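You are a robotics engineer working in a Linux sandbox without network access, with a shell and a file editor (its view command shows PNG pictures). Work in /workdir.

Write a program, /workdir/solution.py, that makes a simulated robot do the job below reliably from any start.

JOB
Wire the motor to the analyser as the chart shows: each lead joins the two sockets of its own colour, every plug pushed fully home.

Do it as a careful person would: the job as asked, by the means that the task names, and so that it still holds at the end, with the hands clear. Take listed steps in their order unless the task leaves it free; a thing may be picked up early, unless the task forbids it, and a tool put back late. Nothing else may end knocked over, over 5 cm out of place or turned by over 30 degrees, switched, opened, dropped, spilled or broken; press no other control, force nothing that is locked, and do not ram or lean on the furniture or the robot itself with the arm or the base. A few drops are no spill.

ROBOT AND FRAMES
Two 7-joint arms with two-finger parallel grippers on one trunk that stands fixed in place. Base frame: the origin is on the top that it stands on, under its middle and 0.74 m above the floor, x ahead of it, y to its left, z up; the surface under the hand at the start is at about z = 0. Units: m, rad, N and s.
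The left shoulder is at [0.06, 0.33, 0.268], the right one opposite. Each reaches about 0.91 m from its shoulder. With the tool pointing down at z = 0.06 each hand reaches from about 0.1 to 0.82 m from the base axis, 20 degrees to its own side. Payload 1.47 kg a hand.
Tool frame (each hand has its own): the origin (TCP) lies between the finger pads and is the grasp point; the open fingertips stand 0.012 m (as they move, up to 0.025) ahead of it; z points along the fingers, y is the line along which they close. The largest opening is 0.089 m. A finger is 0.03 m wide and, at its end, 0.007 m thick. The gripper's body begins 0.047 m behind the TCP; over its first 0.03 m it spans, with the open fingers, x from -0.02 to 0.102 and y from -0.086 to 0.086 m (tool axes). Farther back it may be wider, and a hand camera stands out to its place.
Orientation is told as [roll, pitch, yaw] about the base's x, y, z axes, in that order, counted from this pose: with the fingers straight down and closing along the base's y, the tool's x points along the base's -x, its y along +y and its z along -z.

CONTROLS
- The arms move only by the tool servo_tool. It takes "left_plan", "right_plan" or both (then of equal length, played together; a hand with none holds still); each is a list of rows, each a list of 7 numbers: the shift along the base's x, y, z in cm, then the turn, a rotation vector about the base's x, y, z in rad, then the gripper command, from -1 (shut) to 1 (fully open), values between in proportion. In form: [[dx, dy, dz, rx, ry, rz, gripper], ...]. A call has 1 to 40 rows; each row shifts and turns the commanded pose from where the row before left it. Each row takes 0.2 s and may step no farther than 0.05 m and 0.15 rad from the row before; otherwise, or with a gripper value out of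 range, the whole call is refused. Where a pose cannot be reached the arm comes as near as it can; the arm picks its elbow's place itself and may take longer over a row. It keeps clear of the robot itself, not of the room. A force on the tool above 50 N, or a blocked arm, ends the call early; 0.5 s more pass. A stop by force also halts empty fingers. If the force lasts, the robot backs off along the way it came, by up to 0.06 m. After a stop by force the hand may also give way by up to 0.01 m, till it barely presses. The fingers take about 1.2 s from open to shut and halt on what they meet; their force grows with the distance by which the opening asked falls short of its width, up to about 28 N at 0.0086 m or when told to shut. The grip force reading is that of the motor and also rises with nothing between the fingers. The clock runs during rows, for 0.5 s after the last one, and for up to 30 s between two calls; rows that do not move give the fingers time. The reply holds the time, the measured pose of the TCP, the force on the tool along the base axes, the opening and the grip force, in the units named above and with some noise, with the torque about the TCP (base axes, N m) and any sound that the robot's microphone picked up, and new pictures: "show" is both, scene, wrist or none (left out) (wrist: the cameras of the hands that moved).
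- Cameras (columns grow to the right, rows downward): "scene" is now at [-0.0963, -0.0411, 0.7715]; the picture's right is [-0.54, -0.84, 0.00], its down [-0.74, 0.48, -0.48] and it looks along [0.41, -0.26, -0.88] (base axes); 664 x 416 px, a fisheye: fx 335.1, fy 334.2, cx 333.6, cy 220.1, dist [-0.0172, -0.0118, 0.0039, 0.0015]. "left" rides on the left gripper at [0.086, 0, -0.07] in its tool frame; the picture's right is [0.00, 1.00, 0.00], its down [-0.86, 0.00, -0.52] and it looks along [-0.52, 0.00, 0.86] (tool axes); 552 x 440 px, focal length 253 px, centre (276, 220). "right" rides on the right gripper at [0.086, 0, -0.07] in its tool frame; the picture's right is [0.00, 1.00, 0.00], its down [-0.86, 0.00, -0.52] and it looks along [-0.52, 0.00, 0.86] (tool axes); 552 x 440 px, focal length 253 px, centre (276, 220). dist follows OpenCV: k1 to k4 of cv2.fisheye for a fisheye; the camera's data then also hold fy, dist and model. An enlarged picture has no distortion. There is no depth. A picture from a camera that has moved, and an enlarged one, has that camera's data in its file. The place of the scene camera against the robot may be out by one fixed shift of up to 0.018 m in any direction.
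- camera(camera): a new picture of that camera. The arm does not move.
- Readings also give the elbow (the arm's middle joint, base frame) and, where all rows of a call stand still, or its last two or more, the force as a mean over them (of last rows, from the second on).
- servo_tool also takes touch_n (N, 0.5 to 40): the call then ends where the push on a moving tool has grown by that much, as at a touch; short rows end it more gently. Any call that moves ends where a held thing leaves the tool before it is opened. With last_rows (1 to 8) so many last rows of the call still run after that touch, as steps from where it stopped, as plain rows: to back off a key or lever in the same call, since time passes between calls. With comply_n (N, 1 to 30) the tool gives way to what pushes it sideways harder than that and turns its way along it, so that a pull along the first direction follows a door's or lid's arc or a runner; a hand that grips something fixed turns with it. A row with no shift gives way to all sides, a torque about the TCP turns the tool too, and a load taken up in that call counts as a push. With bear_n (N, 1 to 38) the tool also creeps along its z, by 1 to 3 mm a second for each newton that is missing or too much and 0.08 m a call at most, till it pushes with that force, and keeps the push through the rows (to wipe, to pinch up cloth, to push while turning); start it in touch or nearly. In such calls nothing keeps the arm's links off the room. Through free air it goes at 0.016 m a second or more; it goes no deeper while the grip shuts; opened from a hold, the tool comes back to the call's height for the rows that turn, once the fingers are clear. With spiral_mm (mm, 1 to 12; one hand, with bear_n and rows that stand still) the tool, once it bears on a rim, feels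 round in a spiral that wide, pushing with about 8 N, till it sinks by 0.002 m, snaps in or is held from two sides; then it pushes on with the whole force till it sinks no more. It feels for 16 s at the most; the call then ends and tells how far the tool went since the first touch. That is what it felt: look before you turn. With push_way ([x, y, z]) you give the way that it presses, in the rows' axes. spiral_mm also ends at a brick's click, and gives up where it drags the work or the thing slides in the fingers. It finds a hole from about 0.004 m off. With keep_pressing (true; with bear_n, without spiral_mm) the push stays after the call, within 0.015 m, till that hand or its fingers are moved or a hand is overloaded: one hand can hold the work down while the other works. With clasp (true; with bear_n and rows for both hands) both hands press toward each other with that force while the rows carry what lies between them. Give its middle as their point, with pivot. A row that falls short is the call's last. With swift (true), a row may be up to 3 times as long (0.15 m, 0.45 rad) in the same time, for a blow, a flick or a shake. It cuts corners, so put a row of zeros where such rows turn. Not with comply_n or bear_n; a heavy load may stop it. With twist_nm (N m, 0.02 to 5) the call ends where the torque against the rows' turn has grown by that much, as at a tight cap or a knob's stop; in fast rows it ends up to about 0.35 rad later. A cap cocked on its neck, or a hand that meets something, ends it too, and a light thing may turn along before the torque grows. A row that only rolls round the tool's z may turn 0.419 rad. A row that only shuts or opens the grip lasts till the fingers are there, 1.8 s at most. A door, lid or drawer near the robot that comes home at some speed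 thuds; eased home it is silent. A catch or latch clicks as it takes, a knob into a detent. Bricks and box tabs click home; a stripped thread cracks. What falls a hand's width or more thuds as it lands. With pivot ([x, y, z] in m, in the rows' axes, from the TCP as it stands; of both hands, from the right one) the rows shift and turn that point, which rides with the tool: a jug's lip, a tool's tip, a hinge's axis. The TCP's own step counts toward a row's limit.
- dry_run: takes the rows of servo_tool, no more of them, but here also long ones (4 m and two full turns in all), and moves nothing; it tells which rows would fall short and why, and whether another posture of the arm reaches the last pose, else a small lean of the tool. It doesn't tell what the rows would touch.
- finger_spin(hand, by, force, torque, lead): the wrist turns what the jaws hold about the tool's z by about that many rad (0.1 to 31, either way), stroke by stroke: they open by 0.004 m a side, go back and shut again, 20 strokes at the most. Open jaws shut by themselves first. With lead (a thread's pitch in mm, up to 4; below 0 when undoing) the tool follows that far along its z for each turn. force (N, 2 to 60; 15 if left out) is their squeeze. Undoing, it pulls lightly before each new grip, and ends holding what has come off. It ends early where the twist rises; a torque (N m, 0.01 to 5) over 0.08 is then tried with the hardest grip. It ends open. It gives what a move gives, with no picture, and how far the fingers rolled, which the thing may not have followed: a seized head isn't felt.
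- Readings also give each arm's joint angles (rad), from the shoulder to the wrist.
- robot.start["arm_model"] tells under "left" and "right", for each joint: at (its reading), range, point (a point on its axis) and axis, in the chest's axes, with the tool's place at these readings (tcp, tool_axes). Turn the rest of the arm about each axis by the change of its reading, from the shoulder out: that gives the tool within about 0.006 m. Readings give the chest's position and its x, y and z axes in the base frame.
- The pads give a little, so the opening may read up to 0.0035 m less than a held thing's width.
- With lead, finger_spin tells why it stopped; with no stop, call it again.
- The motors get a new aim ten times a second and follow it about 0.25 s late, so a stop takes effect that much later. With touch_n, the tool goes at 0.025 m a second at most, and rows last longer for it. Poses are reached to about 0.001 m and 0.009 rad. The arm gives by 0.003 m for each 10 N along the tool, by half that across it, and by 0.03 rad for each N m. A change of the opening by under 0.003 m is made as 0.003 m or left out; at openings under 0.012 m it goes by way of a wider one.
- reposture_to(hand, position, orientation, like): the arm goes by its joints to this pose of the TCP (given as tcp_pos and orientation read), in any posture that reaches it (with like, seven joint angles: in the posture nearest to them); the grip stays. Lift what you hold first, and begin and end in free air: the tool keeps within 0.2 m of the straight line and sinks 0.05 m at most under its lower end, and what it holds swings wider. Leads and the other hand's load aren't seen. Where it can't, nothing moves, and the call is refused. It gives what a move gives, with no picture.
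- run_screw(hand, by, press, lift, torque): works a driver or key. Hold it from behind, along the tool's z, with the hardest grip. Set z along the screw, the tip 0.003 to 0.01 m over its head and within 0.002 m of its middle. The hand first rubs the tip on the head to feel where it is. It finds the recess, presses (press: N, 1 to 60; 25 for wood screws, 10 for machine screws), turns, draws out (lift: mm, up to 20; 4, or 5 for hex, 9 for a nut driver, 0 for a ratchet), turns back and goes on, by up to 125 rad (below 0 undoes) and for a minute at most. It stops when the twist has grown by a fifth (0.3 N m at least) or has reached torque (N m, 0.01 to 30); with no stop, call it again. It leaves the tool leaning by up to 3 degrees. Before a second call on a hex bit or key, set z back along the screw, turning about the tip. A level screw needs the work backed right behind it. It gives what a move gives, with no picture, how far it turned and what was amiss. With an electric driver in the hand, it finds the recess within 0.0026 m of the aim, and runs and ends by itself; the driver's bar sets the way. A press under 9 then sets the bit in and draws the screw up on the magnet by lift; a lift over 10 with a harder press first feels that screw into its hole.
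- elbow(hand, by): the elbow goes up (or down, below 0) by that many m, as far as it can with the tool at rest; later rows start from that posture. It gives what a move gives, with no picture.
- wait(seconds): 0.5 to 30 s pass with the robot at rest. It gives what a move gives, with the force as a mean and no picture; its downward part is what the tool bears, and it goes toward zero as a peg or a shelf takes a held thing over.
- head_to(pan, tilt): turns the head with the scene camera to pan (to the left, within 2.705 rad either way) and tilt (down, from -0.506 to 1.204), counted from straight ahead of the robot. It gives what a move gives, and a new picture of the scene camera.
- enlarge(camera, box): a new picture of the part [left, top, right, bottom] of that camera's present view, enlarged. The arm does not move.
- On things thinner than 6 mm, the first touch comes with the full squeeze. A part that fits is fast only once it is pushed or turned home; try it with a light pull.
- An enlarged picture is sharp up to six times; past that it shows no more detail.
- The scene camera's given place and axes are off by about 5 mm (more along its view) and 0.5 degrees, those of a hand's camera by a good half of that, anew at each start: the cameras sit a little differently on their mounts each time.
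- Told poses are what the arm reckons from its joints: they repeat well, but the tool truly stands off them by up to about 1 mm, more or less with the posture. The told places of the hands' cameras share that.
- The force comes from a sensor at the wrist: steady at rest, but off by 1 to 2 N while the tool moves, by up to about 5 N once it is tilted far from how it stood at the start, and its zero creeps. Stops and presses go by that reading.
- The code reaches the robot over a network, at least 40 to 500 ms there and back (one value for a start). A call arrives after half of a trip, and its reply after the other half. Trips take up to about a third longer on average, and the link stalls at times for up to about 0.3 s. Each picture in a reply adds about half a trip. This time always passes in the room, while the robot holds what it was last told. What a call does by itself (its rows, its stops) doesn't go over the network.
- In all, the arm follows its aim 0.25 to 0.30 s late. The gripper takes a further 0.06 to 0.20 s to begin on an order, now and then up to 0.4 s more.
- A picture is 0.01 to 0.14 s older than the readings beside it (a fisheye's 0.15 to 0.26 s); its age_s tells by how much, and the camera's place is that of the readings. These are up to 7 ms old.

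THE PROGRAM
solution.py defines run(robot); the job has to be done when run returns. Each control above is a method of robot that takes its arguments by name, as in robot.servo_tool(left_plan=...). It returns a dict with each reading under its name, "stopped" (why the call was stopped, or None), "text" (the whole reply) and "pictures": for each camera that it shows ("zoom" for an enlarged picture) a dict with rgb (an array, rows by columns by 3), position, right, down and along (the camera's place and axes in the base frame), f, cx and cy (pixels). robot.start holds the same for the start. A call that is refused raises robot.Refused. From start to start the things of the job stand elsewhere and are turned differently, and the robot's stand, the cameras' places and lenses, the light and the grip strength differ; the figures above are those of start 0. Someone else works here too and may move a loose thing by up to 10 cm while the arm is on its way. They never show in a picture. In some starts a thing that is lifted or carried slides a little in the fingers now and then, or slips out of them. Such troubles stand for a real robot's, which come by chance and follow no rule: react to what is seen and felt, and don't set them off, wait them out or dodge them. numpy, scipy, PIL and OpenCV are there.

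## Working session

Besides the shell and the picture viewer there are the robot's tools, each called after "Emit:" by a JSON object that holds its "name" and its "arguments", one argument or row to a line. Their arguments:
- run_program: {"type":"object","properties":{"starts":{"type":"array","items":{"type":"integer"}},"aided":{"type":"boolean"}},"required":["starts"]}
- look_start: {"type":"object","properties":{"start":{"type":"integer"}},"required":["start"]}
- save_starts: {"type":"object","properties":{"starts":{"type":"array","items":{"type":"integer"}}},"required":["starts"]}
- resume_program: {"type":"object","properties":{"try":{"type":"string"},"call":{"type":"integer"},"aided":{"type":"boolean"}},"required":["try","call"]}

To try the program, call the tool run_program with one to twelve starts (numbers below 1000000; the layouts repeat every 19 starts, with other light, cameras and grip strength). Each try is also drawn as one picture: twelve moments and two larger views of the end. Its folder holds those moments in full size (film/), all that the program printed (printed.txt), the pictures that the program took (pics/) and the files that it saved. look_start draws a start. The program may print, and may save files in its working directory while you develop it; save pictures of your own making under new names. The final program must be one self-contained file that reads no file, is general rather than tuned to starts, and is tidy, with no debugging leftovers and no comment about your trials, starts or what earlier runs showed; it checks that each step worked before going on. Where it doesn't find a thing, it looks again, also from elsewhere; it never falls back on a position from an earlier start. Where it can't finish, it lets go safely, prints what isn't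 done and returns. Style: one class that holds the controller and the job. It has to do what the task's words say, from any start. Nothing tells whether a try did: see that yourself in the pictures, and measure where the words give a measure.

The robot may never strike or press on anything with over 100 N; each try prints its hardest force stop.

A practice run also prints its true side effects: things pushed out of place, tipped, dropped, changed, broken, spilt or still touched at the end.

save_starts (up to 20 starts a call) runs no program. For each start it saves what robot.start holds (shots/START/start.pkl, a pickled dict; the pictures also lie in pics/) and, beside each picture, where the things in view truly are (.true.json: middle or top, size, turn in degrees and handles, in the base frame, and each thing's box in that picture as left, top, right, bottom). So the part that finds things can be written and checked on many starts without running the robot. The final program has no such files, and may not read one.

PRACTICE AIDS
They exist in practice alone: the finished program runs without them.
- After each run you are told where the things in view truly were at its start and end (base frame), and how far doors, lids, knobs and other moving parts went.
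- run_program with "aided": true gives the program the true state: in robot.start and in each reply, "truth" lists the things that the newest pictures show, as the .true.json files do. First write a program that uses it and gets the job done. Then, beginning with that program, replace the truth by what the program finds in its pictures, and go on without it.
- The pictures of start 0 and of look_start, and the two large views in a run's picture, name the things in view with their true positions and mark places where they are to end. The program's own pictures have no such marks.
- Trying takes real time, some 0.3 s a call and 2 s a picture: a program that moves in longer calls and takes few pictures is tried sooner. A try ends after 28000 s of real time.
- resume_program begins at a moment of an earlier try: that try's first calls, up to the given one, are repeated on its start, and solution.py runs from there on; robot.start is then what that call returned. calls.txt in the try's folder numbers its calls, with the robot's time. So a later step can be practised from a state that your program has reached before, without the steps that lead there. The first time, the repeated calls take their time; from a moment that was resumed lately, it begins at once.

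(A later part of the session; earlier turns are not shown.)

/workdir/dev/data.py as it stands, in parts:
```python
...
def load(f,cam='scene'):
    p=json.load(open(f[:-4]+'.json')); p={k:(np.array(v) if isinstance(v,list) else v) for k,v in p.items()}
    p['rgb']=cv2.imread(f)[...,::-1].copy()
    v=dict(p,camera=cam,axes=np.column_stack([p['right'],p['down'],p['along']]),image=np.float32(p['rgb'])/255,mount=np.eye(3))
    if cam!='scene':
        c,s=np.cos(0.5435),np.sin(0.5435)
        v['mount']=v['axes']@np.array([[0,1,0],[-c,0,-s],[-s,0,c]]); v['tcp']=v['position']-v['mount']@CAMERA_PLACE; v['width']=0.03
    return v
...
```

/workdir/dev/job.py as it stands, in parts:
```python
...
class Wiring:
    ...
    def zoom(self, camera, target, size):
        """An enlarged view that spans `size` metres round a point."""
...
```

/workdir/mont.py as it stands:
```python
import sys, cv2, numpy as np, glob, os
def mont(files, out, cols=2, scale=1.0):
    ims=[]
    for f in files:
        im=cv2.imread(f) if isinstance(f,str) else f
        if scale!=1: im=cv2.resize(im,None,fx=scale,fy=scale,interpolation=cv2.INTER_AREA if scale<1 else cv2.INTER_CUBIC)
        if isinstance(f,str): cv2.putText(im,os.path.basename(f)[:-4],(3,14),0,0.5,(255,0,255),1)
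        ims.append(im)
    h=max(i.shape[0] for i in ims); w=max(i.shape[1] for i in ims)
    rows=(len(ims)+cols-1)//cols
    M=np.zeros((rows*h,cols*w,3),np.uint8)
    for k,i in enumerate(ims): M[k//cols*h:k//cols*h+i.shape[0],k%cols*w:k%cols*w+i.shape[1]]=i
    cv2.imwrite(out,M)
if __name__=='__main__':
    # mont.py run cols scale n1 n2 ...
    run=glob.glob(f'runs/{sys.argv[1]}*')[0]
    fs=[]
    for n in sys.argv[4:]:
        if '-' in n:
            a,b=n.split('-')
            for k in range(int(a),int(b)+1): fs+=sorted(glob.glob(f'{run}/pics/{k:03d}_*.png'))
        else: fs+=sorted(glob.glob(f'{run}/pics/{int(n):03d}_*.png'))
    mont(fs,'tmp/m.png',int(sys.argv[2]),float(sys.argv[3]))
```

View /workdir/start0/pics/000_scene.png

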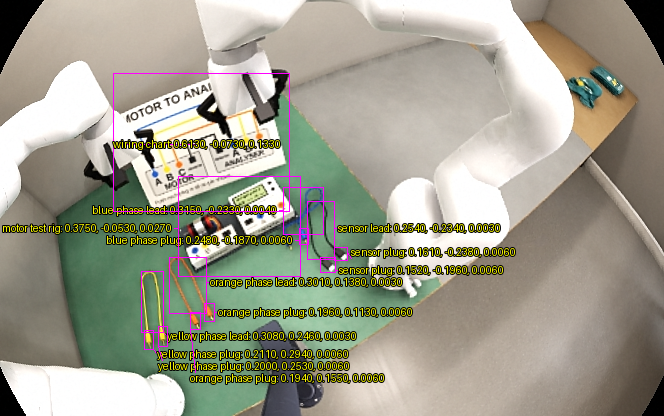

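```bash
cd /workdir; ls runs/015_start26/pics; python3 mont.py 015 3 0.8 1-9; for r in 008 009 010 011 012; do echo $r; ls runs/${r}*/pics | grep png | tr '\n' ' '; echo; done; python3 - <<'E'
import json
for t in json.load(open('shots/0/pics/000_scene.true.json'))['things']: print(t)
E
```

```text
000_left.json
000_left.png
000_right.json
000_right.png
000_scene.json
000_scene.png
003_scene.json
003_scene.png
004_zoom.json
004_zoom.png
005_zoom.json
005_zoom.png
007_left.json
007_left.png
010_left.json
010_left.png
014_right.json
014_right.png
016_right.json
016_right.png
008
118_zoom.png 
009
119_zoom.png 125_right.png 126_right.png 129_right.png 129_scene.png 130_right.png 131_zoom.png 132_scene.png 133_right.png 133_scene.png 134_right.png 134_scene.png 135_scene.png 136_right.png 136_scene.png 137_right.png 138_zoom.png 139_scene.png 140_zoom.png 142_right.png 143_zoom.png 144_scene.png 
010
147_scene.png 202_right.png 203_zoom.png 204_scene.png 
011
148_scene.png 
012
148_scene.png 155_scene.png 165_right.png 166_zoom.png 167_scene.png 169_right.png 169_scene.png 170_right.png 170_scene.png 171_scene.png 172_zoom.png 173_scene.png 
{'name': 'blue phase lead', 'centre': [0.315, -0.233, 0.004], 'corners': [[0.278, -0.15, 0.006], [0.34, -0.296, 0.003], [0.362, -0.284, 0.002], [0.283, -0.151, 0.006]], 'top_z': 0.006, 'box': [283, 187, 323, 234]}
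{'name': 'blue phase plug', 'centre': [0.255, -0.146, 0.006], 'size': [0.013, 0.013, 0.048], 'yaw': 81.0, 'tilt': 90, 'foot_top_z': [0.0, 0.013]}
{'name': 'blue phase plug', 'centre': [0.248, -0.187, 0.006], 'size': [0.013, 0.013, 0.048], 'yaw': 81.0, 'tilt': 90, 'foot_top_z': [0.0, 0.013], 'box': [299, 228, 308, 244]}
{'name': 'yellow phase lead', 'centre': [0.308, 0.246, 0.003], 'corners': [[0.222, 0.247, 0.006], [0.373, 0.216, 0.002], [0.381, 0.243, 0.002], [0.233, 0.287, 0.006]], 'top_z': 0.006, 'box': [141, 271, 163, 332]}
{'name': 'yellow phase plug', 'centre': [0.211, 0.294, 0.006], 'size': [0.013, 0.013, 0.048], 'yaw': 75.0, 'tilt': 90, 'foot_top_z': [0.0, 0.013], 'box': [144, 330, 153, 349]}
{'name': 'yellow phase plug', 'centre': [0.2, 0.253, 0.006], 'size': [0.013, 0.013, 0.048], 'yaw': 75.0, 'tilt': 90, 'foot_top_z': [0.0, 0.013], 'box': [158, 326, 167, 346]}
{'name': 'orange phase lead', 'centre': [0.301, 0.138, 0.003], 'corners': [[0.217, 0.156, 0.006], [0.219, 0.114, 0.006], [0.372, 0.129, 0.002], [0.371, 0.157, 0.002]], 'top_z': 0.006, 'box': [169, 257, 206, 313]}
{'name': 'orange phase plug', 'centre': [0.194, 0.155, 0.006], 'size': [0.013, 0.013, 0.048], 'yaw': 92.0, 'tilt': 90, 'foot_top_z': [0.0, 0.013], 'box': [190, 312, 200, 329]}
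{'name': 'orange phase plug', 'centre': [0.196, 0.113, 0.006], 'size': [0.013, 0.013, 0.048], 'yaw': 92.0, 'tilt': 90, 'foot_top_z': [0.0, 0.013], 'box': [204, 303, 214, 321]}
{'name': 'sensor lead', 'centre': [0.254, -0.234, 0.003], 'corners': [[0.181, -0.233, 0.006], [0.316, -0.276, 0.002], [0.325, -0.253, 0.002], [0.173, -0.192, 0.006]], 'top_z': 0.006, 'box': [307, 201, 334, 259]}
{'name': 'sensor plug', 'centre': [0.152, -0.196, 0.006], 'size': [0.017, 0.012, 0.043], 'yaw': 102.0, 'tilt': 90, 'foot_top_z': [0.0, 0.012], 'box': [320, 257, 335, 272]}
{'name': 'sensor plug', 'centre': [0.161, -0.238, 0.006], 'size': [0.017, 0.012, 0.043], 'yaw': 102.0, 'tilt': 90, 'foot_top_z': [0.0, 0.012], 'box': [334, 247, 347, 260]}
{'name': 'wiring chart', 'centre': [0.613, -0.073, 0.133], 'size': [0.42, 0.193, 0.265], 'yaw': -101.0, 'tilt': 0, 'foot_top_z': [0.0, 0.265], 'box': [113, 73, 289, 211]}
{'name': 'motor test rig', 'centre': [0.375, -0.053, 0.027], 'size': [0.31, 0.144, 0.053], 'yaw': -91.0, 'tilt': 0, 'foot_top_z': [0.0, 0.053], 'box': [178, 176, 300, 276]}
```

View /workdir/tmp/m.png

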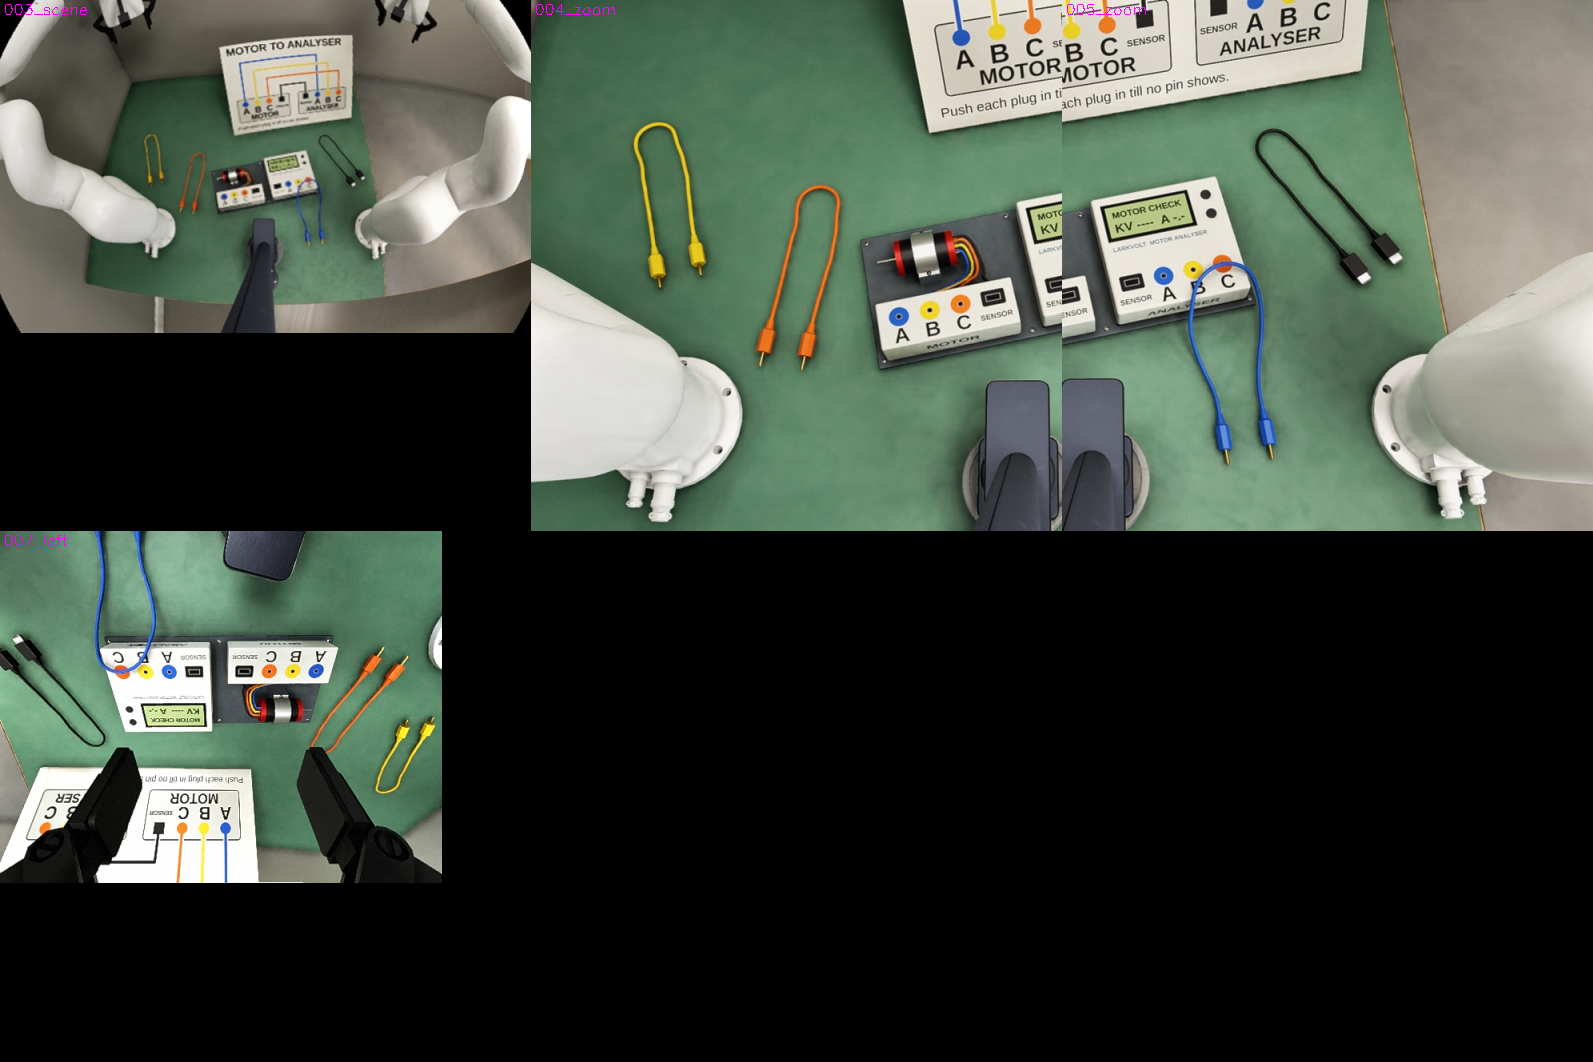

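```bash
cd /workdir; ls runs/00[3-7]*/pics | grep png | tr '\n' ' '; python3 - <<'E'
import sys; sys.path.insert(0,'.')
from mont import mont
import glob
fs=[glob.glob('runs/009*/pics/'+n)[0] for n in ['126_right.png','130_right.png','131_zoom.png','137_right.png','138_zoom.png','140_zoom.png']]
mont(fs,'tmp/m.png',3,0.85)
E
```

```text
000_left.png 000_right.png 000_scene.png 002_left.png 003_left.png 005_left.png 006_left.png 007_left.png 009_left.png 010_left.png 011_left.png 015_right.png 016_right.png 018_right.png 019_right.png 020_right.png 021_right.png 023_right.png 024_right.png 029_right.png 031_right.png 032_zoom.png 034_right.png 035_zoom.png 038_right.png 039_zoom.png 041_right.png 042_zoom.png 043_scene.png 000_left.png 000_right.png 000_scene.png 007_right.png 009_right.png 010_zoom.png 012_right.png 013_zoom.png 014_right.png 015_zoom.png 018_right.png 019_zoom.png 021_right.png 022_zoom.png 026_right.png 028_scene.png 000_left.png 000_right.png 000_scene.png 001_scene.png 004_left.png 006_left.png 007_left.png 008_left.png 009_zoom.png 010_left.png 010_scene.png 011_left.png 012_zoom.png 013_scene.png 014_left.png 014_scene.png 015_left.png 015_scene.png 016_left.png 017_zoom.png 018_scene.png 019_left.png 019_scene.png 020_left.png 021_zoom.png 022_scene.png 023_zoom.png 000_left.png 000_right.png 000_scene.png 001_scene.png 011_left.png 012_zoom.png 014_left.png 015_zoom.png 017_left.png 018_zoom.png 021_left.png 022_zoom.png 024_left.png 025_zoom.png 027_left.png 028_zoom.png 029_scene.png 030_left.png 030_scene.png 031_left.png 031_scene.png 032_left.png 033_zoom.png 034_scene.png 035_left.png 035_scene.png 036_left.png 037_zoom.png 038_scene.png 039_zoom.png 000_left.png 000_right.png 000_scene.png 001_scene.png 011_left.png 012_zoom.png 014_left.png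 015_zoom.png 017_left.png 018_zoom.png 021_left.png 022_zoom.png 024_left.png 025_zoom.png 027_left.png 028_zoom.png 029_scene.png 030_left.png 030_scene.png 031_left.png 031_scene.png 032_left.png 033_zoom.png 034_scene.png 035_left.png 035_scene.png 036_left.png 037_zoom.png 038_scene.png 039_zoom.png 042_zoom.png 048_left.png 049_zoom.png 055_left.png 056_zoom.png 062_left.png 063_zoom.png 069_left.png 070_zoom.png 076_left.png 077_zoom.png 083_left.png 084_zoom.png 102_scene.png 103_left.png 104_zoom.png 105_scene.png 106_zoom.png 108_left.png 108_scene.png 109_scene.png 110_left.png 111_zoom.png 112_left.png 112_scene.png 113_scene.png 114_scene.png 115_zoom.png 
```

View /workdir/tmp/m.png

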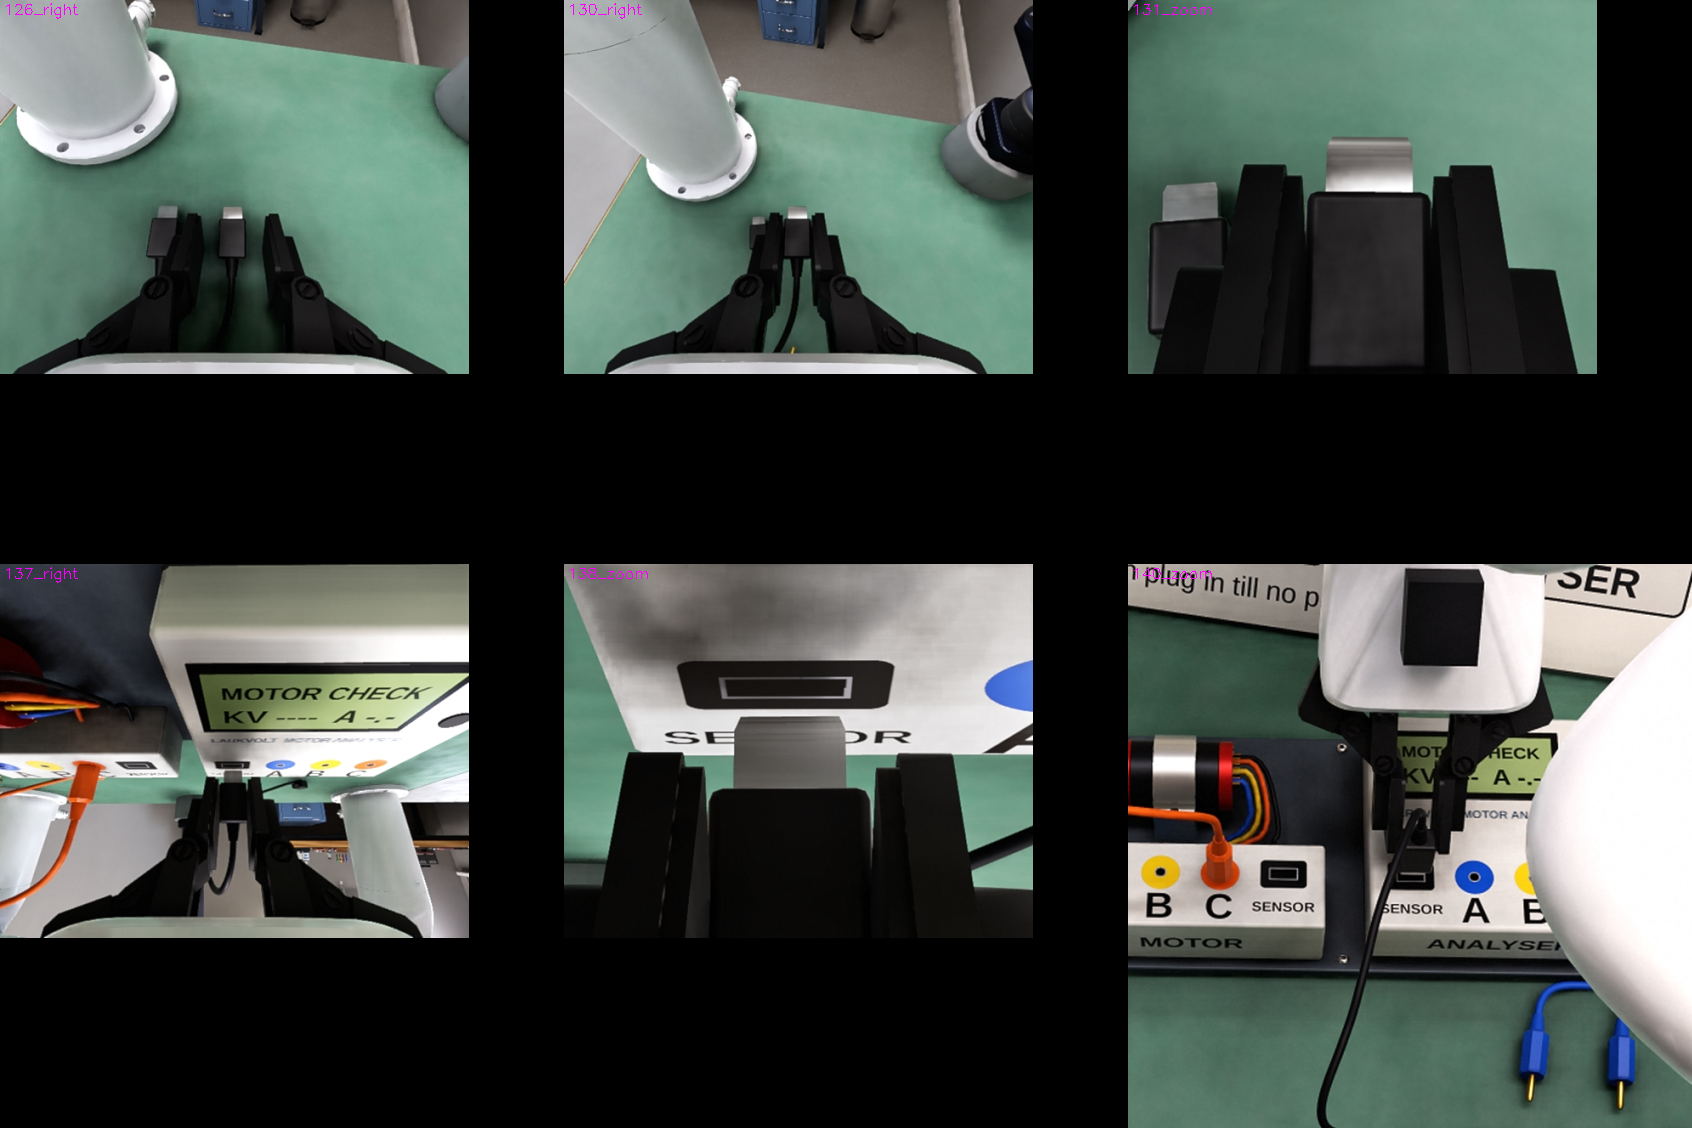

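```bash
cd /workdir; python3 - <<'E'
import sys; sys.path.insert(0,'.')
from mont import mont
import glob
fs=[glob.glob('runs/006_start19/pics/'+n)[0] for n in ['014_left.png','018_zoom.png','028_zoom.png','036_left.png','037_zoom.png']]+glob.glob('runs/007*/pics/115_zoom.png')
mont(fs,'tmp/m.png',3,0.85)
E
cat runs/009*/solution.py | head -80
```

```text
import sys; sys.path.insert(0,'/workdir/dev')
from lib1 import *
def run(robot):
    c=D(robot); h='right'; al=np.radians(55); c.st=robot.wait(seconds=0.5)
    c.move('left',[0.36,0.25,0.28],tool_axes(np.pi,-0.3))
    c.move(h,[0.3,-0.2,0.2],tool_axes(0,0.3))
    p,R,sh=grasp([0.153,-0.196],np.radians(12),al,0.0125); p[2]+=0.0015

    c.repost(h,p+[0,0,0.12],R,[0.018,0.1,0.486,2.555,0.147,1.5,-2.9])
    c.move(h,p+[0,0,0.02],R,g=-0.2,hold=4,show='wrist')
    c.move(h,p,R,step=0.004,show='wrist')
    c.grip(h,-1)
    c.move(h,p+[0,0,0.08],R,step=0.02,show='both')
    c.zoom(h,p+[0,0,0.08]+R@sh,120)
    c.truth('sensor')
    R2=tool_axes(-np.pi-0.02,al-np.pi/2); p2=SOCK['aS']-R2@sh+[0.002,0,0]
    c.move(h,(p+p2)/2+[0,0,0.10],tool_axes(-np.pi/2,0.2),show='both')
    c.move(h,p2+[0,0,0.06],R2,show='both')
    c.truth('sensor')
    c.move(h,p2+[0,0,0.013],R2,step=0.02,show='both')
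    c.zoom(h,SOCK['aS']+[0,0,0.01],92)
    c.scene(SOCK['aS'],110)
    c.move(h,p2+[0,0,0.003],R2,step=0.0005,touch_n=2.5)
    c.zoom(h,SOCK['aS']+[0,0,0.01],92)
    c.truth('sensor')
```

View /workdir/tmp/m.png

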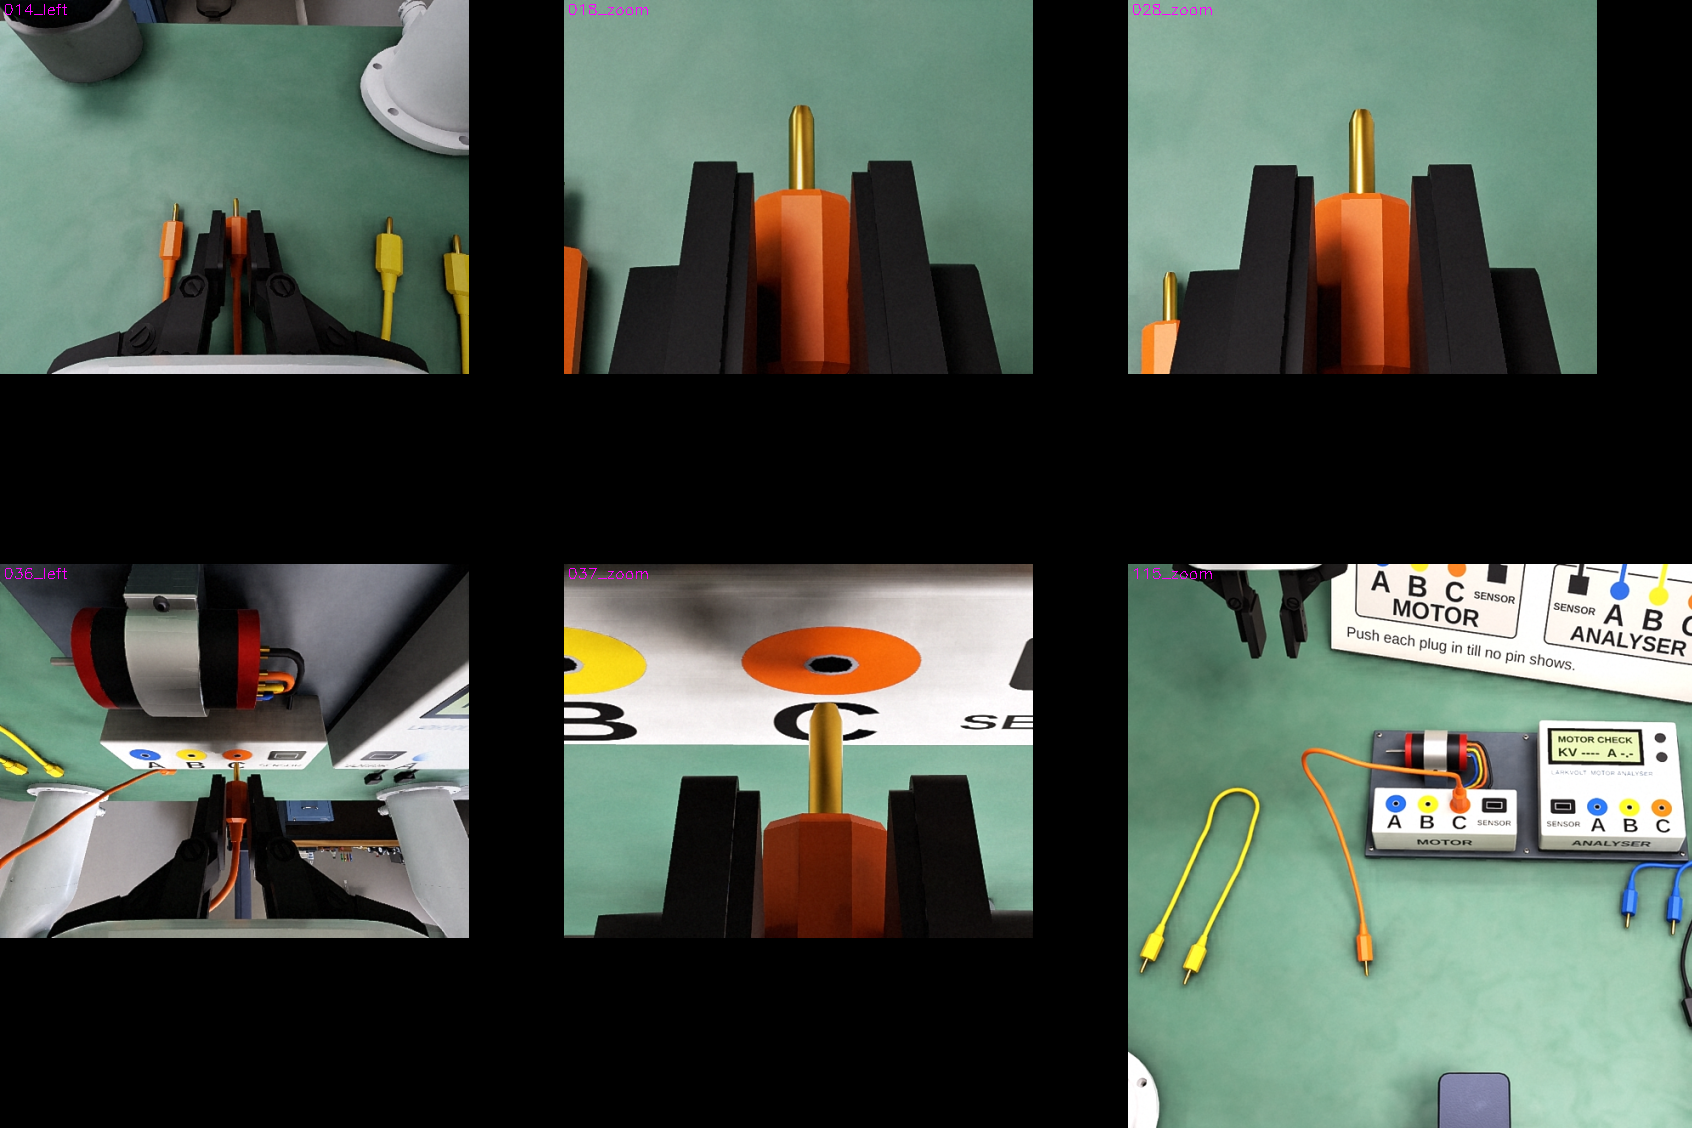

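```bash
cd /workdir; grep -n "def grasp" -A12 dev/lib1.py; python3 - <<'E'
import sys; sys.path.insert(0,'.')
from mont import mont
import glob
fs=sorted(glob.glob('runs/003*/pics/*zoom.png'))+sorted(glob.glob('runs/004*/pics/*zoom.png'))[:4]
mont(fs,'tmp/m.png',4,0.75)
E
```

```text
32:def grasp(centre,yaw,al,front=0.010):
33-    "yaw: tool yaw; pin points along -(cos,sin)"
34-    R=tool_axes(yaw,al); d=-np.array([np.cos(yaw),np.sin(yaw),0])
35-    sh=np.array([centre[0],centre[1],0.0065])+d*front
36-    c=sh-d*(0.0012+0.004+0.022*np.cos(al)); c[2]=0.005
37-    p=c-R@np.array([-0.011,0,0.021])
38-    return p,R,R.T@(sh-p)
39-SOCK={k:np.array([0.375,-0.053,0])+about(2,np.radians(-1.12))@np.array([-0.037,y,0.044]) for k,y in dict(mA=.1253,mB=.0955,mC=.0652,mS=.0325,aS=-.0321,aA=-.064,aB=-.094,aC=-.124).items()}
40:def grasp2(t,al,front,fit=0.0):
41-    "from truth; al: angle between plug and finger normal"
42-    y=np.radians(t['yaw']); tl=np.radians(t['tilt'])
43-    best=None
44-    ax=np.array([np.sin(y)*np.sin(tl),-np.cos(y)*np.sin(tl),np.cos(tl)])
45-    return ax
46-def extra(st): return [l for l in st['text'].split('\n') if not l.startswith(('t:','left','right','chest','head'))]
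47-def push(c,h,n=14,top=25,step=0.2):
48-    for k in range(n):
49-        c.st=c.r.servo_tool(**{h+'_plan':[[0,0,-step/2,0,0,0,-1]]*2+[[0,0,0,0,0,0,-1]]*2})
50-        print(k,c.st[h+'_tcp_pos'],c.st[h+'_orientation'],c.st[h+'_ft_force'],c.st[h+'_torque'],c.st['stopped'],extra(c.st))
51-        if c.st[h+'_ft_force'][2]>top: break
```

View /workdir/tmp/m.png

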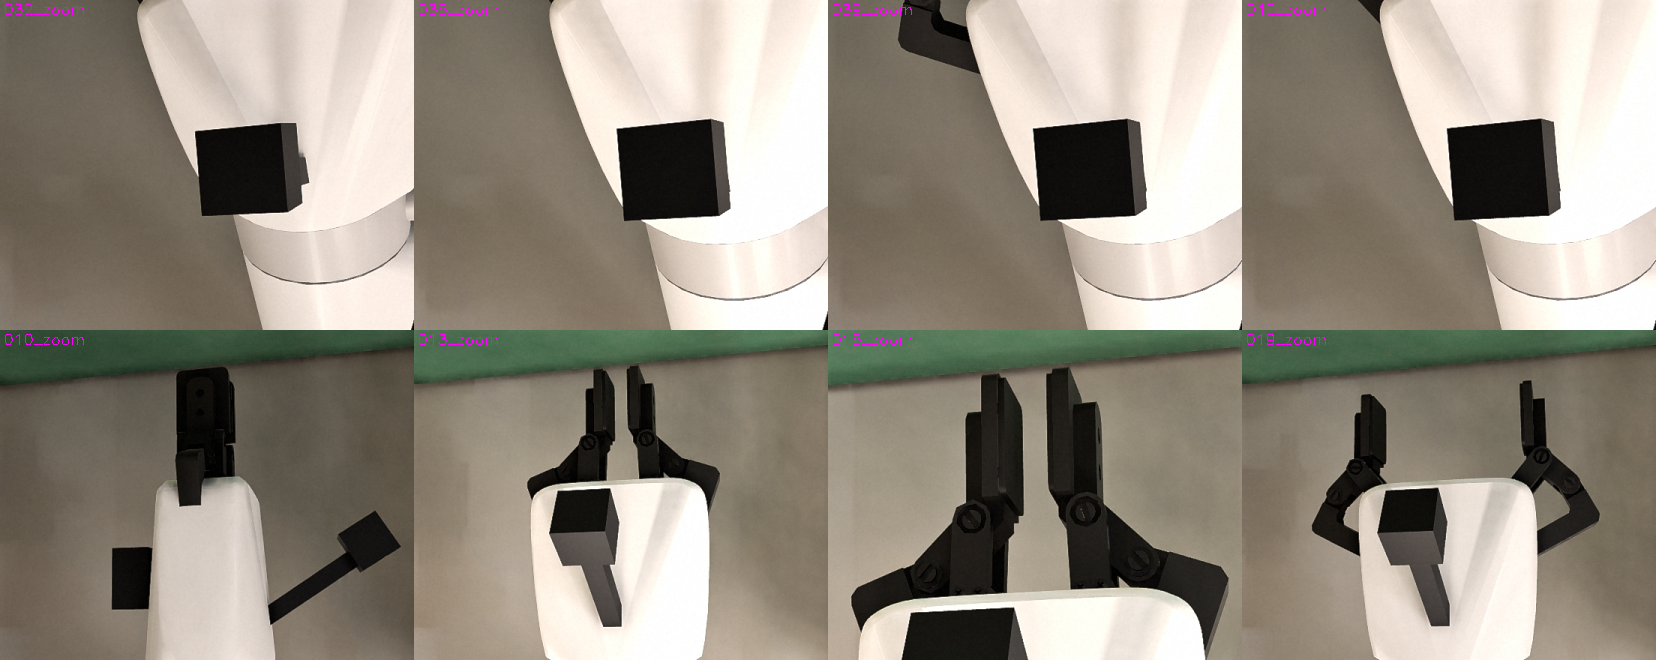

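```bash
cd /workdir; for r in 007 011 012; do echo "== $r"; cut -c1-210 runs/${r}*/printed.txt | head -42; done; tail -n 22 runs/012*/solution.py
```

```text
== 007
left [0.359  0.0155 0.0906] -> [0.3591, 0.0151, 0.0908] [0.0, -0.612, -3.135] F [-0.2, 0.0, -0.7] w 0.013 28.0 None 35.6 q [0.07, 0.532, 0.637, 1.892, 0.086, 1.288, 0.675] 0.6
left [0.359  0.0155 0.0906] -> [0.359, 0.0159, 0.0907] [0.0, -0.612, 3.138] F [-0.3, 0.1, -0.7] w 0.013 28.1 None 36.6 q [0.07, 0.532, 0.637, 1.89, 0.08, 1.292, 0.67] 0.6
left [0.359  0.0155 0.0826] -> [0.3591, 0.0156, 0.0868] [0.0, -0.612, 3.138] F [-0.4, 0.1, -0.1] w 0.013 27.5 stopped in row 10 (left hand): the force on the tool changed by as much as was asked; the commanded 
    ["stopped in row 10 (left hand): the force on the tool changed by as much as was asked; the commanded pose now lies on the row's line, as far along as the tool got"]
left [0.3591 0.0156 0.0906] -> [0.3591, 0.0157, 0.0901] [0.0, -0.607, -3.14] F [0.0, -0.1, -0.3] w 0.013 27.7 None 40.6 q [0.07, 0.527, 0.635, 1.897, 0.082, 1.283, 0.672] 0.7
left [0.359  0.0145 0.0906] -> [0.3589, 0.0147, 0.0912] [0.0, -0.607, -3.14] F [0.1, 0.1, -0.5] w 0.013 27.8 None 41.6 q [0.072, 0.529, 0.637, 1.894, 0.084, 1.286, 0.674] 0.6
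left [0.359  0.0145 0.0906] -> [0.359, 0.0145, 0.0901] [0.0, -0.616, -3.14] F [-0.1, 0.0, -0.6] w 0.013 28.1 None 42.6 q [0.073, 0.538, 0.635, 1.887, 0.084, 1.292, 0.674] 0.6
left [0.359  0.0145 0.0826] -> [0.359, 0.0146, 0.0865] [0.0, -0.616, -3.14] F [-0.1, -0.2, -0.2] w 0.013 27.9 stopped in row 11 (left hand): the force on the tool changed by as much as was asked; the commanded 
    ["stopped in row 11 (left hand): the force on the tool changed by as much as was asked; the commanded pose now lies on the row's line, as far along as the tool got"]
left [0.359  0.0146 0.0906] -> [0.3588, 0.0146, 0.0906] [0.0, -0.607, -3.139] F [0.0, 0.1, -0.6] w 0.013 27.4 None 46.7 q [0.073, 0.529, 0.635, 1.895, 0.084, 1.285, 0.674] 0.7
left [0.359  0.0137 0.0906] -> [0.3587, 0.0134, 0.0904] [0.0, -0.607, 3.135] F [-0.1, 0.0, -0.8] w 0.013 28.2 None 47.7 q [0.077, 0.534, 0.635, 1.888, 0.079, 1.288, 0.672] 0.6
left [0.359  0.0137 0.0906] -> [0.3597, 0.0144, 0.0905] [0.0, -0.616, -3.14] F [-0.3, -0.1, -0.6] w 0.013 28.1 None 48.8 q [0.075, 0.538, 0.634, 1.883, 0.084, 1.293, 0.672] 0.6
left [0.359  0.0137 0.0826] -> [0.3598, 0.0142, 0.0865] [0.002, -0.616, -3.14] F [0.0, 0.2, 0.1] w 0.013 27.8 stopped in row 11 (left hand): the force on the tool changed by as much as was asked; the commanded 
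    ["stopped in row 11 (left hand): the force on the tool changed by as much as was asked; the commanded pose now lies on the row's line, as far along as the tool got"]
left [0.3598 0.0142 0.0906] -> [0.3597, 0.014, 0.091] [0.001, -0.607, -3.14] F [-0.1, 0.1, -0.6] w 0.013 28.2 None 52.9 q [0.075, 0.531, 0.634, 1.892, 0.084, 1.286, 0.674] 0.8
left [0.361  0.0125 0.0906] -> [0.3606, 0.0127, 0.0905] [0.002, -0.608, 3.135] F [-0.1, 0.0, -0.4] w 0.013 28.2 None 53.9 q [0.08, 0.539, 0.632, 1.88, 0.077, 1.292, 0.672] 0.7
left [0.361  0.0125 0.0906] -> [0.3608, 0.0128, 0.0905] [0.002, -0.616, -3.14] F [-0.2, 0.0, -0.7] w 0.013 28.0 None 54.9 q [0.079, 0.543, 0.632, 1.876, 0.084, 1.297, 0.674] 0.7
left [0.361  0.0125 0.0826] -> [0.3613, 0.012, 0.0837] [-0.009, -0.607, -3.134] F [-0.4, -0.3, 0.0] w 0.013 27.8 stopped in row 17 (left hand): the force on the tool changed by as much as was asked; the command
    ["stopped in row 17 (left hand): the force on the tool changed by as much as was asked; the commanded pose now lies on the row's line, as far along as the tool got"]
left [0.3613 0.012  0.0906] -> [0.3613, 0.012, 0.0902] [0.002, -0.608, -3.14] F [-0.1, 0.0, -0.3] w 0.013 27.6 None 60.2 q [0.082, 0.538, 0.63, 1.88, 0.082, 1.288, 0.675] 0.9
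left [0.357  0.0125 0.0906] -> [0.357, 0.012, 0.0916] [0.002, -0.616, 3.135] F [-0.1, 0.3, -0.7] w 0.013 28.4 None 61.3 q [0.082, 0.536, 0.634, 1.885, 0.086, 1.295, 0.67] 0.7
left [0.357  0.0125 0.0906] -> [0.3568, 0.013, 0.0906] [-0.009, -0.607, -3.135] F [-0.2, -0.2, -0.7] w 0.013 28.0 None 62.3 q [0.084, 0.527, 0.63, 1.894, 0.084, 1.285, 0.681] 0.7
left [0.357  0.0125 0.0826] -> [0.3569, 0.0133, 0.087] [0.004, -0.607, -3.14] F [0.0, 0.2, 0.1] w 0.013 28.0 stopped in row 9 (left hand): the force on the tool changed by as much as was asked; the commanded po
    ["stopped in row 9 (left hand): the force on the tool changed by as much as was asked; the commanded pose now lies on the row's line, as far along as the tool got"]
left [0.3569 0.0133 0.0906] -> [0.357, 0.0132, 0.0902] [-0.007, -0.616, -3.134] F [-0.3, 0.2, -0.8] w 0.013 27.9 None 66.0 q [0.084, 0.536, 0.628, 1.887, 0.086, 1.295, 0.679] 0.8
left [0.359  0.011  0.0906] -> [0.3591, 0.011, 0.0903] [0.003, -0.608, 3.133] F [-0.1, 0.1, -0.7] w 0.013 27.8 None 67.2 q [0.086, 0.536, 0.63, 1.883, 0.082, 1.288, 0.672] 0.8
left [0.359  0.011  0.0906] -> [0.3591, 0.0113, 0.0914] [0.003, -0.616, -3.142] F [-0.1, 0.0, -0.8] w 0.013 27.8 None 68.2 q [0.082, 0.539, 0.63, 1.88, 0.089, 1.295, 0.674] 0.6
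left [0.359  0.011  0.0826] -> [0.359, 0.0112, 0.0868] [0.003, -0.607, -3.142] F [0.0, 0.1, 0.0] w 0.013 27.7 stopped in row 11 (left hand): the force on the tool changed by as much as was asked; the commanded 
    ["stopped in row 11 (left hand): the force on the tool changed by as much as was asked; the commanded pose now lies on the row's line, as far along as the tool got"]
left [0.359  0.0112 0.0906] -> [0.359, 0.0111, 0.0901] [-0.005, -0.616, -3.136] F [-0.2, 0.2, -0.8] w 0.013 28.1 None 72.4 q [0.089, 0.543, 0.625, 1.876, 0.086, 1.297, 0.681] 0.7
left [0.359  0.0125 0.0906] -> [0.3589, 0.0117, 0.0912] [-0.005, -0.605, 3.138] F [-0.2, 0.0, -0.9] w 0.013 28.1 None 73.5 q [0.089, 0.534, 0.627, 1.881, 0.08, 1.293, 0.677] 0.8
left [0.359  0.0125 0.0906] -> [0.359, 0.013, 0.09] [0.005, -0.615, 3.142] F [0.1, 0.2, -0.7] w 0.013 27.9 None 74.5 q [0.08, 0.536, 0.627, 1.887, 0.091, 1.288, 0.668] 0.7
1 [0.3591, 0.0131, 0.0889] [-0.2, 0.0, -0.6] [0.0, 0.0, 0.02] None []
2 [0.3593, 0.0129, 0.0866] [-0.1, 0.1, -0.7] [-0.02, 0.02, 0.04] None []
3 [0.3595, 0.0129, 0.0865] [-1.0, 1.1, 4.8] [0.06, 0.13, -0.01] None []
4 [0.3609, 0.0124, 0.0837] [1.8, -0.5, 2.0] [-0.04, -0.02, 0.04] None []
5 [0.3608, 0.0125, 0.0826] [1.8, 0.5, 4.1] [-0.03, -0.04, 0.05] None []
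6 [0.3607, 0.0126, 0.0794] [2.3, -1.7, 1.0] [-0.08, -0.05, 0.06] None []
7 [0.3609, 0.0125, 0.0789] [1.7, 0.5, 5.0] [0.0, 0.02, 0.02] None []
8 [0.3611, 0.0125, 0.0783] [1.5, -0.2, 7.4] [-0.04, 0.1, 0.04] None []
9 [0.3609, 0.0125, 0.0774] [1.0, 0.4, 10.5] [-0.02, 0.18, 0.03] None []
10 [0.3612, 0.0124, 0.0765] [0.5, 1.2, 14.0] [-0.01, 0.27, 0.03] None []
== 011
3 0.5 [0.3617, -0.0843, 0.0817] [-0.6, 0.2, 0.5] [-0.03, 0.02, 0.02] True []
4 0.5 [0.3632, -0.0842, 0.0823] [-0.3, 0.2, 0.6] [-0.03, 0.01, 0.03] True []
5 0.5 [0.3643, -0.0839, 0.0823] [-0.5, 0.2, 0.9] [0.0, 0.01, 0.02] True []
1.2 -2 [0.3595, -0.0868, 0.0824] [-0.1, 0.1, 0.8] [-0.01, 0.02, 0.02] True []
1.2 -1 [0.3598, -0.0854, 0.0818] [-1.1, 0.3, 1.0] [-0.02, 0.01, 0.02] True []
1.2 0 [0.3599, -0.0847, 0.0804] [-0.7, 0.6, 1.2] [-0.03, 0.02, 0.03] True []
1.2 1 [0.3597, -0.0838, 0.0815] [-0.6, 0.1, 0.9] [0.0, -0.02, 0.03] True []
1.2 2 [0.3606, -0.0822, 0.0822] [-0.5, 0.0, 0.7] [-0.02, 0.0, 0.03] True []
1.2 3 [0.3607, -0.0824, 0.082] [-0.5, 0.0, 0.7] [-0.05, -0.03, 0.02] True []
1.2 0.5 [0.3599, -0.0815, 0.0806] [-0.4, 0.0, 0.5] [-0.01, 0.08, 0.01] True []
1.2 0.5 [0.3596, -0.0799, 0.0807] [-0.6, 0.2, 0.4] [-0.04, 0.04, 0.03] True []
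Traceback (most recent call last):
  File "solution.py", line 18, in run
    probe(1.2,0.5)
    ~~~~~^^^^^^^^^
  File "solution.py", line 10, in probe
    c.st=robot.servo_tool(right_plan=[[*map(float,(q-p0)*100),*map(float,turn_between(Ra,R)),-1],[0,0,0,0,0,0,-1]])
         ~~~~~~~~~~~~~~~~^^^^^^^^^^^^^^^^^^^^^^^^^^^^^^^^^^^^^^^^^^^^^^^^^^^^^^^^^^^^^^^^^^^^^^^^^^^^^^^^^^^^^^^^^^
Refused: row 1 steps farther than a row can; nothing moved
== 012
-0.8 2 [0.3584, -0.083, 0.0821] [-0.3, 0.5, 0.5] [-0.04, 0.0, 0.04] True []
t: 140.0
left_tcp_pos: [0.3597, 0.2498, 0.2796]
left_orientation: [-0.004, -0.295, -3.14]
left_ft_force: [0.2, 0.2, 0.1]
left_mean force: [0.23, 0.28, 0.12]
left_torque: [-0.03, 0.02, 0.03]
left_width: 0.0194
left_grip_force: 0.0
left_joint angles: [-0.211, -0.347, 0.365, 2.183, 0.154, 1.58, 0.094]
left_elbow: [0.0121, 0.3, 0.5601]
right_tcp_pos: [0.3615, -0.0851, 0.0763]
right_orientation: [0.0, -0.663, 3.112]
right_ft_force: [0.1, 0.7, 1.1]
right_mean force: [-0.44, 0.57, 8.61]
right_torque: [-0.01, -0.02, 0.01]
right_width: 0.0173
right_grip_force: 28.2
right_joint angles: [-1.703, -0.766, 2.032, 1.944, 0.81, 1.651, -0.04]
right_elbow: [0.136, -0.118, 0.463]
right joints allow a turn about the tool's z of: [3.316, -3.316]
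the right tool went since the first touch: [0.0028, -0.0022, -0.0056]
chest position: [0.0, 0.0001, 0.2682]
chest axes: [[1.0, 0.0, 0.0], [0.0, 1.0, 0.0], [0.0, 0.0, 1.0]]
head pan, tilt: [0.0, 1.148]
stopped in row 10 (right hand): it sank and bears again, or is held from two sides; the commanded pose is now the measured one
  T {'name': 'sensor lead', 'centre': [0.242, -0.067, 0.075], 'corners': [[0.198, -0.022, 0.08], [0.183, -0.147, 0.012], [0.34, -0.085, 0.081], [0.287, -0.057, 0.113]], 'top_z': 0.115}
  T {'name': 'sensor plug', 'centre': [0.339, -0.084, 0.061], 'yaw': -91.0, 'tilt': 2, 'foot_top_z': [0.039, 0.083]}
  T {'name': 'sensor plug', 'centre': [0.167, -0.16, 0.008], 'yaw': -51.0, 'tilt': 79, 'foot_top_z': [-0.002, 0.018]}
0 [0.3617, -0.0851, 0.0762] [-0.002, -0.669, 3.112] [-1.4, 0.1, 6.3] [-0.01, 0.14, 0.01] None []
1 [0.3618, -0.0851, 0.0762] [-0.002, -0.67, 3.112] [-2.1, -0.3, 9.2] [-0.01, 0.21, 0.02] None []
2 [0.362, -0.0851, 0.076] [-0.002, -0.675, 3.114] [-3.3, -0.9, 14.2] [-0.05, 0.39, 0.06] None []
3 [0.3616, -0.085, 0.0735] [0.0, -0.67, 3.112] [-2.9, -0.4, 10.1] [-0.02, 0.17, 0.03] None ['heard: snap']
4 [0.3616, -0.085, 0.0734] [0.0, -0.672, 3.112] [-4.1, -0.9, 14.8] [-0.06, 0.21, 0.04] None []
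5 [0.3616, -0.085, 0.0734] [-0.002, -0.674, 3.112] [-6.0, -1.7, 20.5] [-0.09, 0.26, 0.04] None []
6 [0.3617, -0.085, 0.0734] [-0.002, -0.674, 3.112] [-7.0, -2.2, 23.5] [-0.09, 0.28, 0.03] None []
7 [0.3617, -0.085, 0.0733] [-0.002, -0.675, 3.112] [-8.8, -3.0, 29.2] [-0.11, 0.31, 0.02] None []
  T {'name': 'sensor lead', 'centre': [0.242, -0.067, 0.074], 'corners': [[0.199, -0.021, 0.078], [0.183, -0.147, 0.012], [0.341, -0.084, 0.083], [0.283, -0.055, 0.11]], 'top_z': 0.113}
  T {'name': 'sensor plug', 'centre': [0.34, -0.084, 0.058], 'yaw': -91.0, 'tilt': 3, 'foot_top_z': [0.036, 0.08]}
  T {'name': 'sensor plug', 'centre': [0.168, -0.16, 0.008], 'yaw': -51.0, 'tilt': 80, 'foot_top_z': [-0.002, 0.018]}
right [ 0.3617 -0.085   0.0733] -> [0.3616, -0.085, 0.0735] [0.0, -0.672, 3.112] F [-0.3, -0.1, 0.7] w 0.0241 0.6 None 154.7 q [-1.716, -0.778, 2.042, 1.936, 0.815, 1.658, -0.045] 1.5
right [ 0.3989 -0.0861  0.1205] -> [0.399, -0.086, 0.1105] [0.0, -0.663, 3.112] F [-0.2, 0.1, 0.1] w 0.0241 0.1 None 156.0 q [-1.808, -0.787, 2.03, 1.778, 0.777, 1.765, -0.024] 1.2
    c=D(robot); h='right'; al=np.radians(55); c.st=robot.wait(seconds=0.5)
    R2=tool_axes(-np.pi-0.02,al-np.pi/2); p=np.array([0.3589,-0.0848,0.0811])
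    def probe(dx,dy,R=R2,pp=p):
        c.st=robot.servo_tool(right_plan=[[0,0,0.25,0,0,0,-1]]*2)
        p0,Ra=c.pose(h)
        q=pp+[dx/1000,dy/1000,0.004]
        c.st=robot.servo_tool(right_plan=[[*map(float,(q-p0)*100),*map(float,turn_between(Ra,R)),-1],[0,0,0,0,0,0,-1]])
        c.st=robot.servo_tool(right_plan=[[0,0,-0.05,0,0,0,-1]]*20,touch_n=4)
        print(dx,dy,c.st['right_tcp_pos'],c.st['right_ft_force'],c.st['right_torque'],bool(c.st['stopped']),[l for l in extra(c.st) if 'heard' in l])
    probe(-0.8,2)
    c.st=robot.servo_tool(right_plan=[[0,0,0,0,0,0,-1]]*10,bear_n=14,spiral_mm=4,push_way=[0,0,-1])
    print(c.st['text'])
    c.truth('sensor')
    push(c,h,n=12,top=26,step=0.15)
    c.zoom(h,SOCK['aS']+[0,0,0.01],92)
    c.truth('sensor')
    c.grip(h,-0.45)
    p,R=c.pose(h)
    c.move(h,p-R[:,2]*0.06,R,show='both')
    c.move(h,p-R[:,2]*0.06+[0,-0.1,0.1],R,show='both')
    c.scene(SOCK['aS'],110)
    c.truth('sensor')
```

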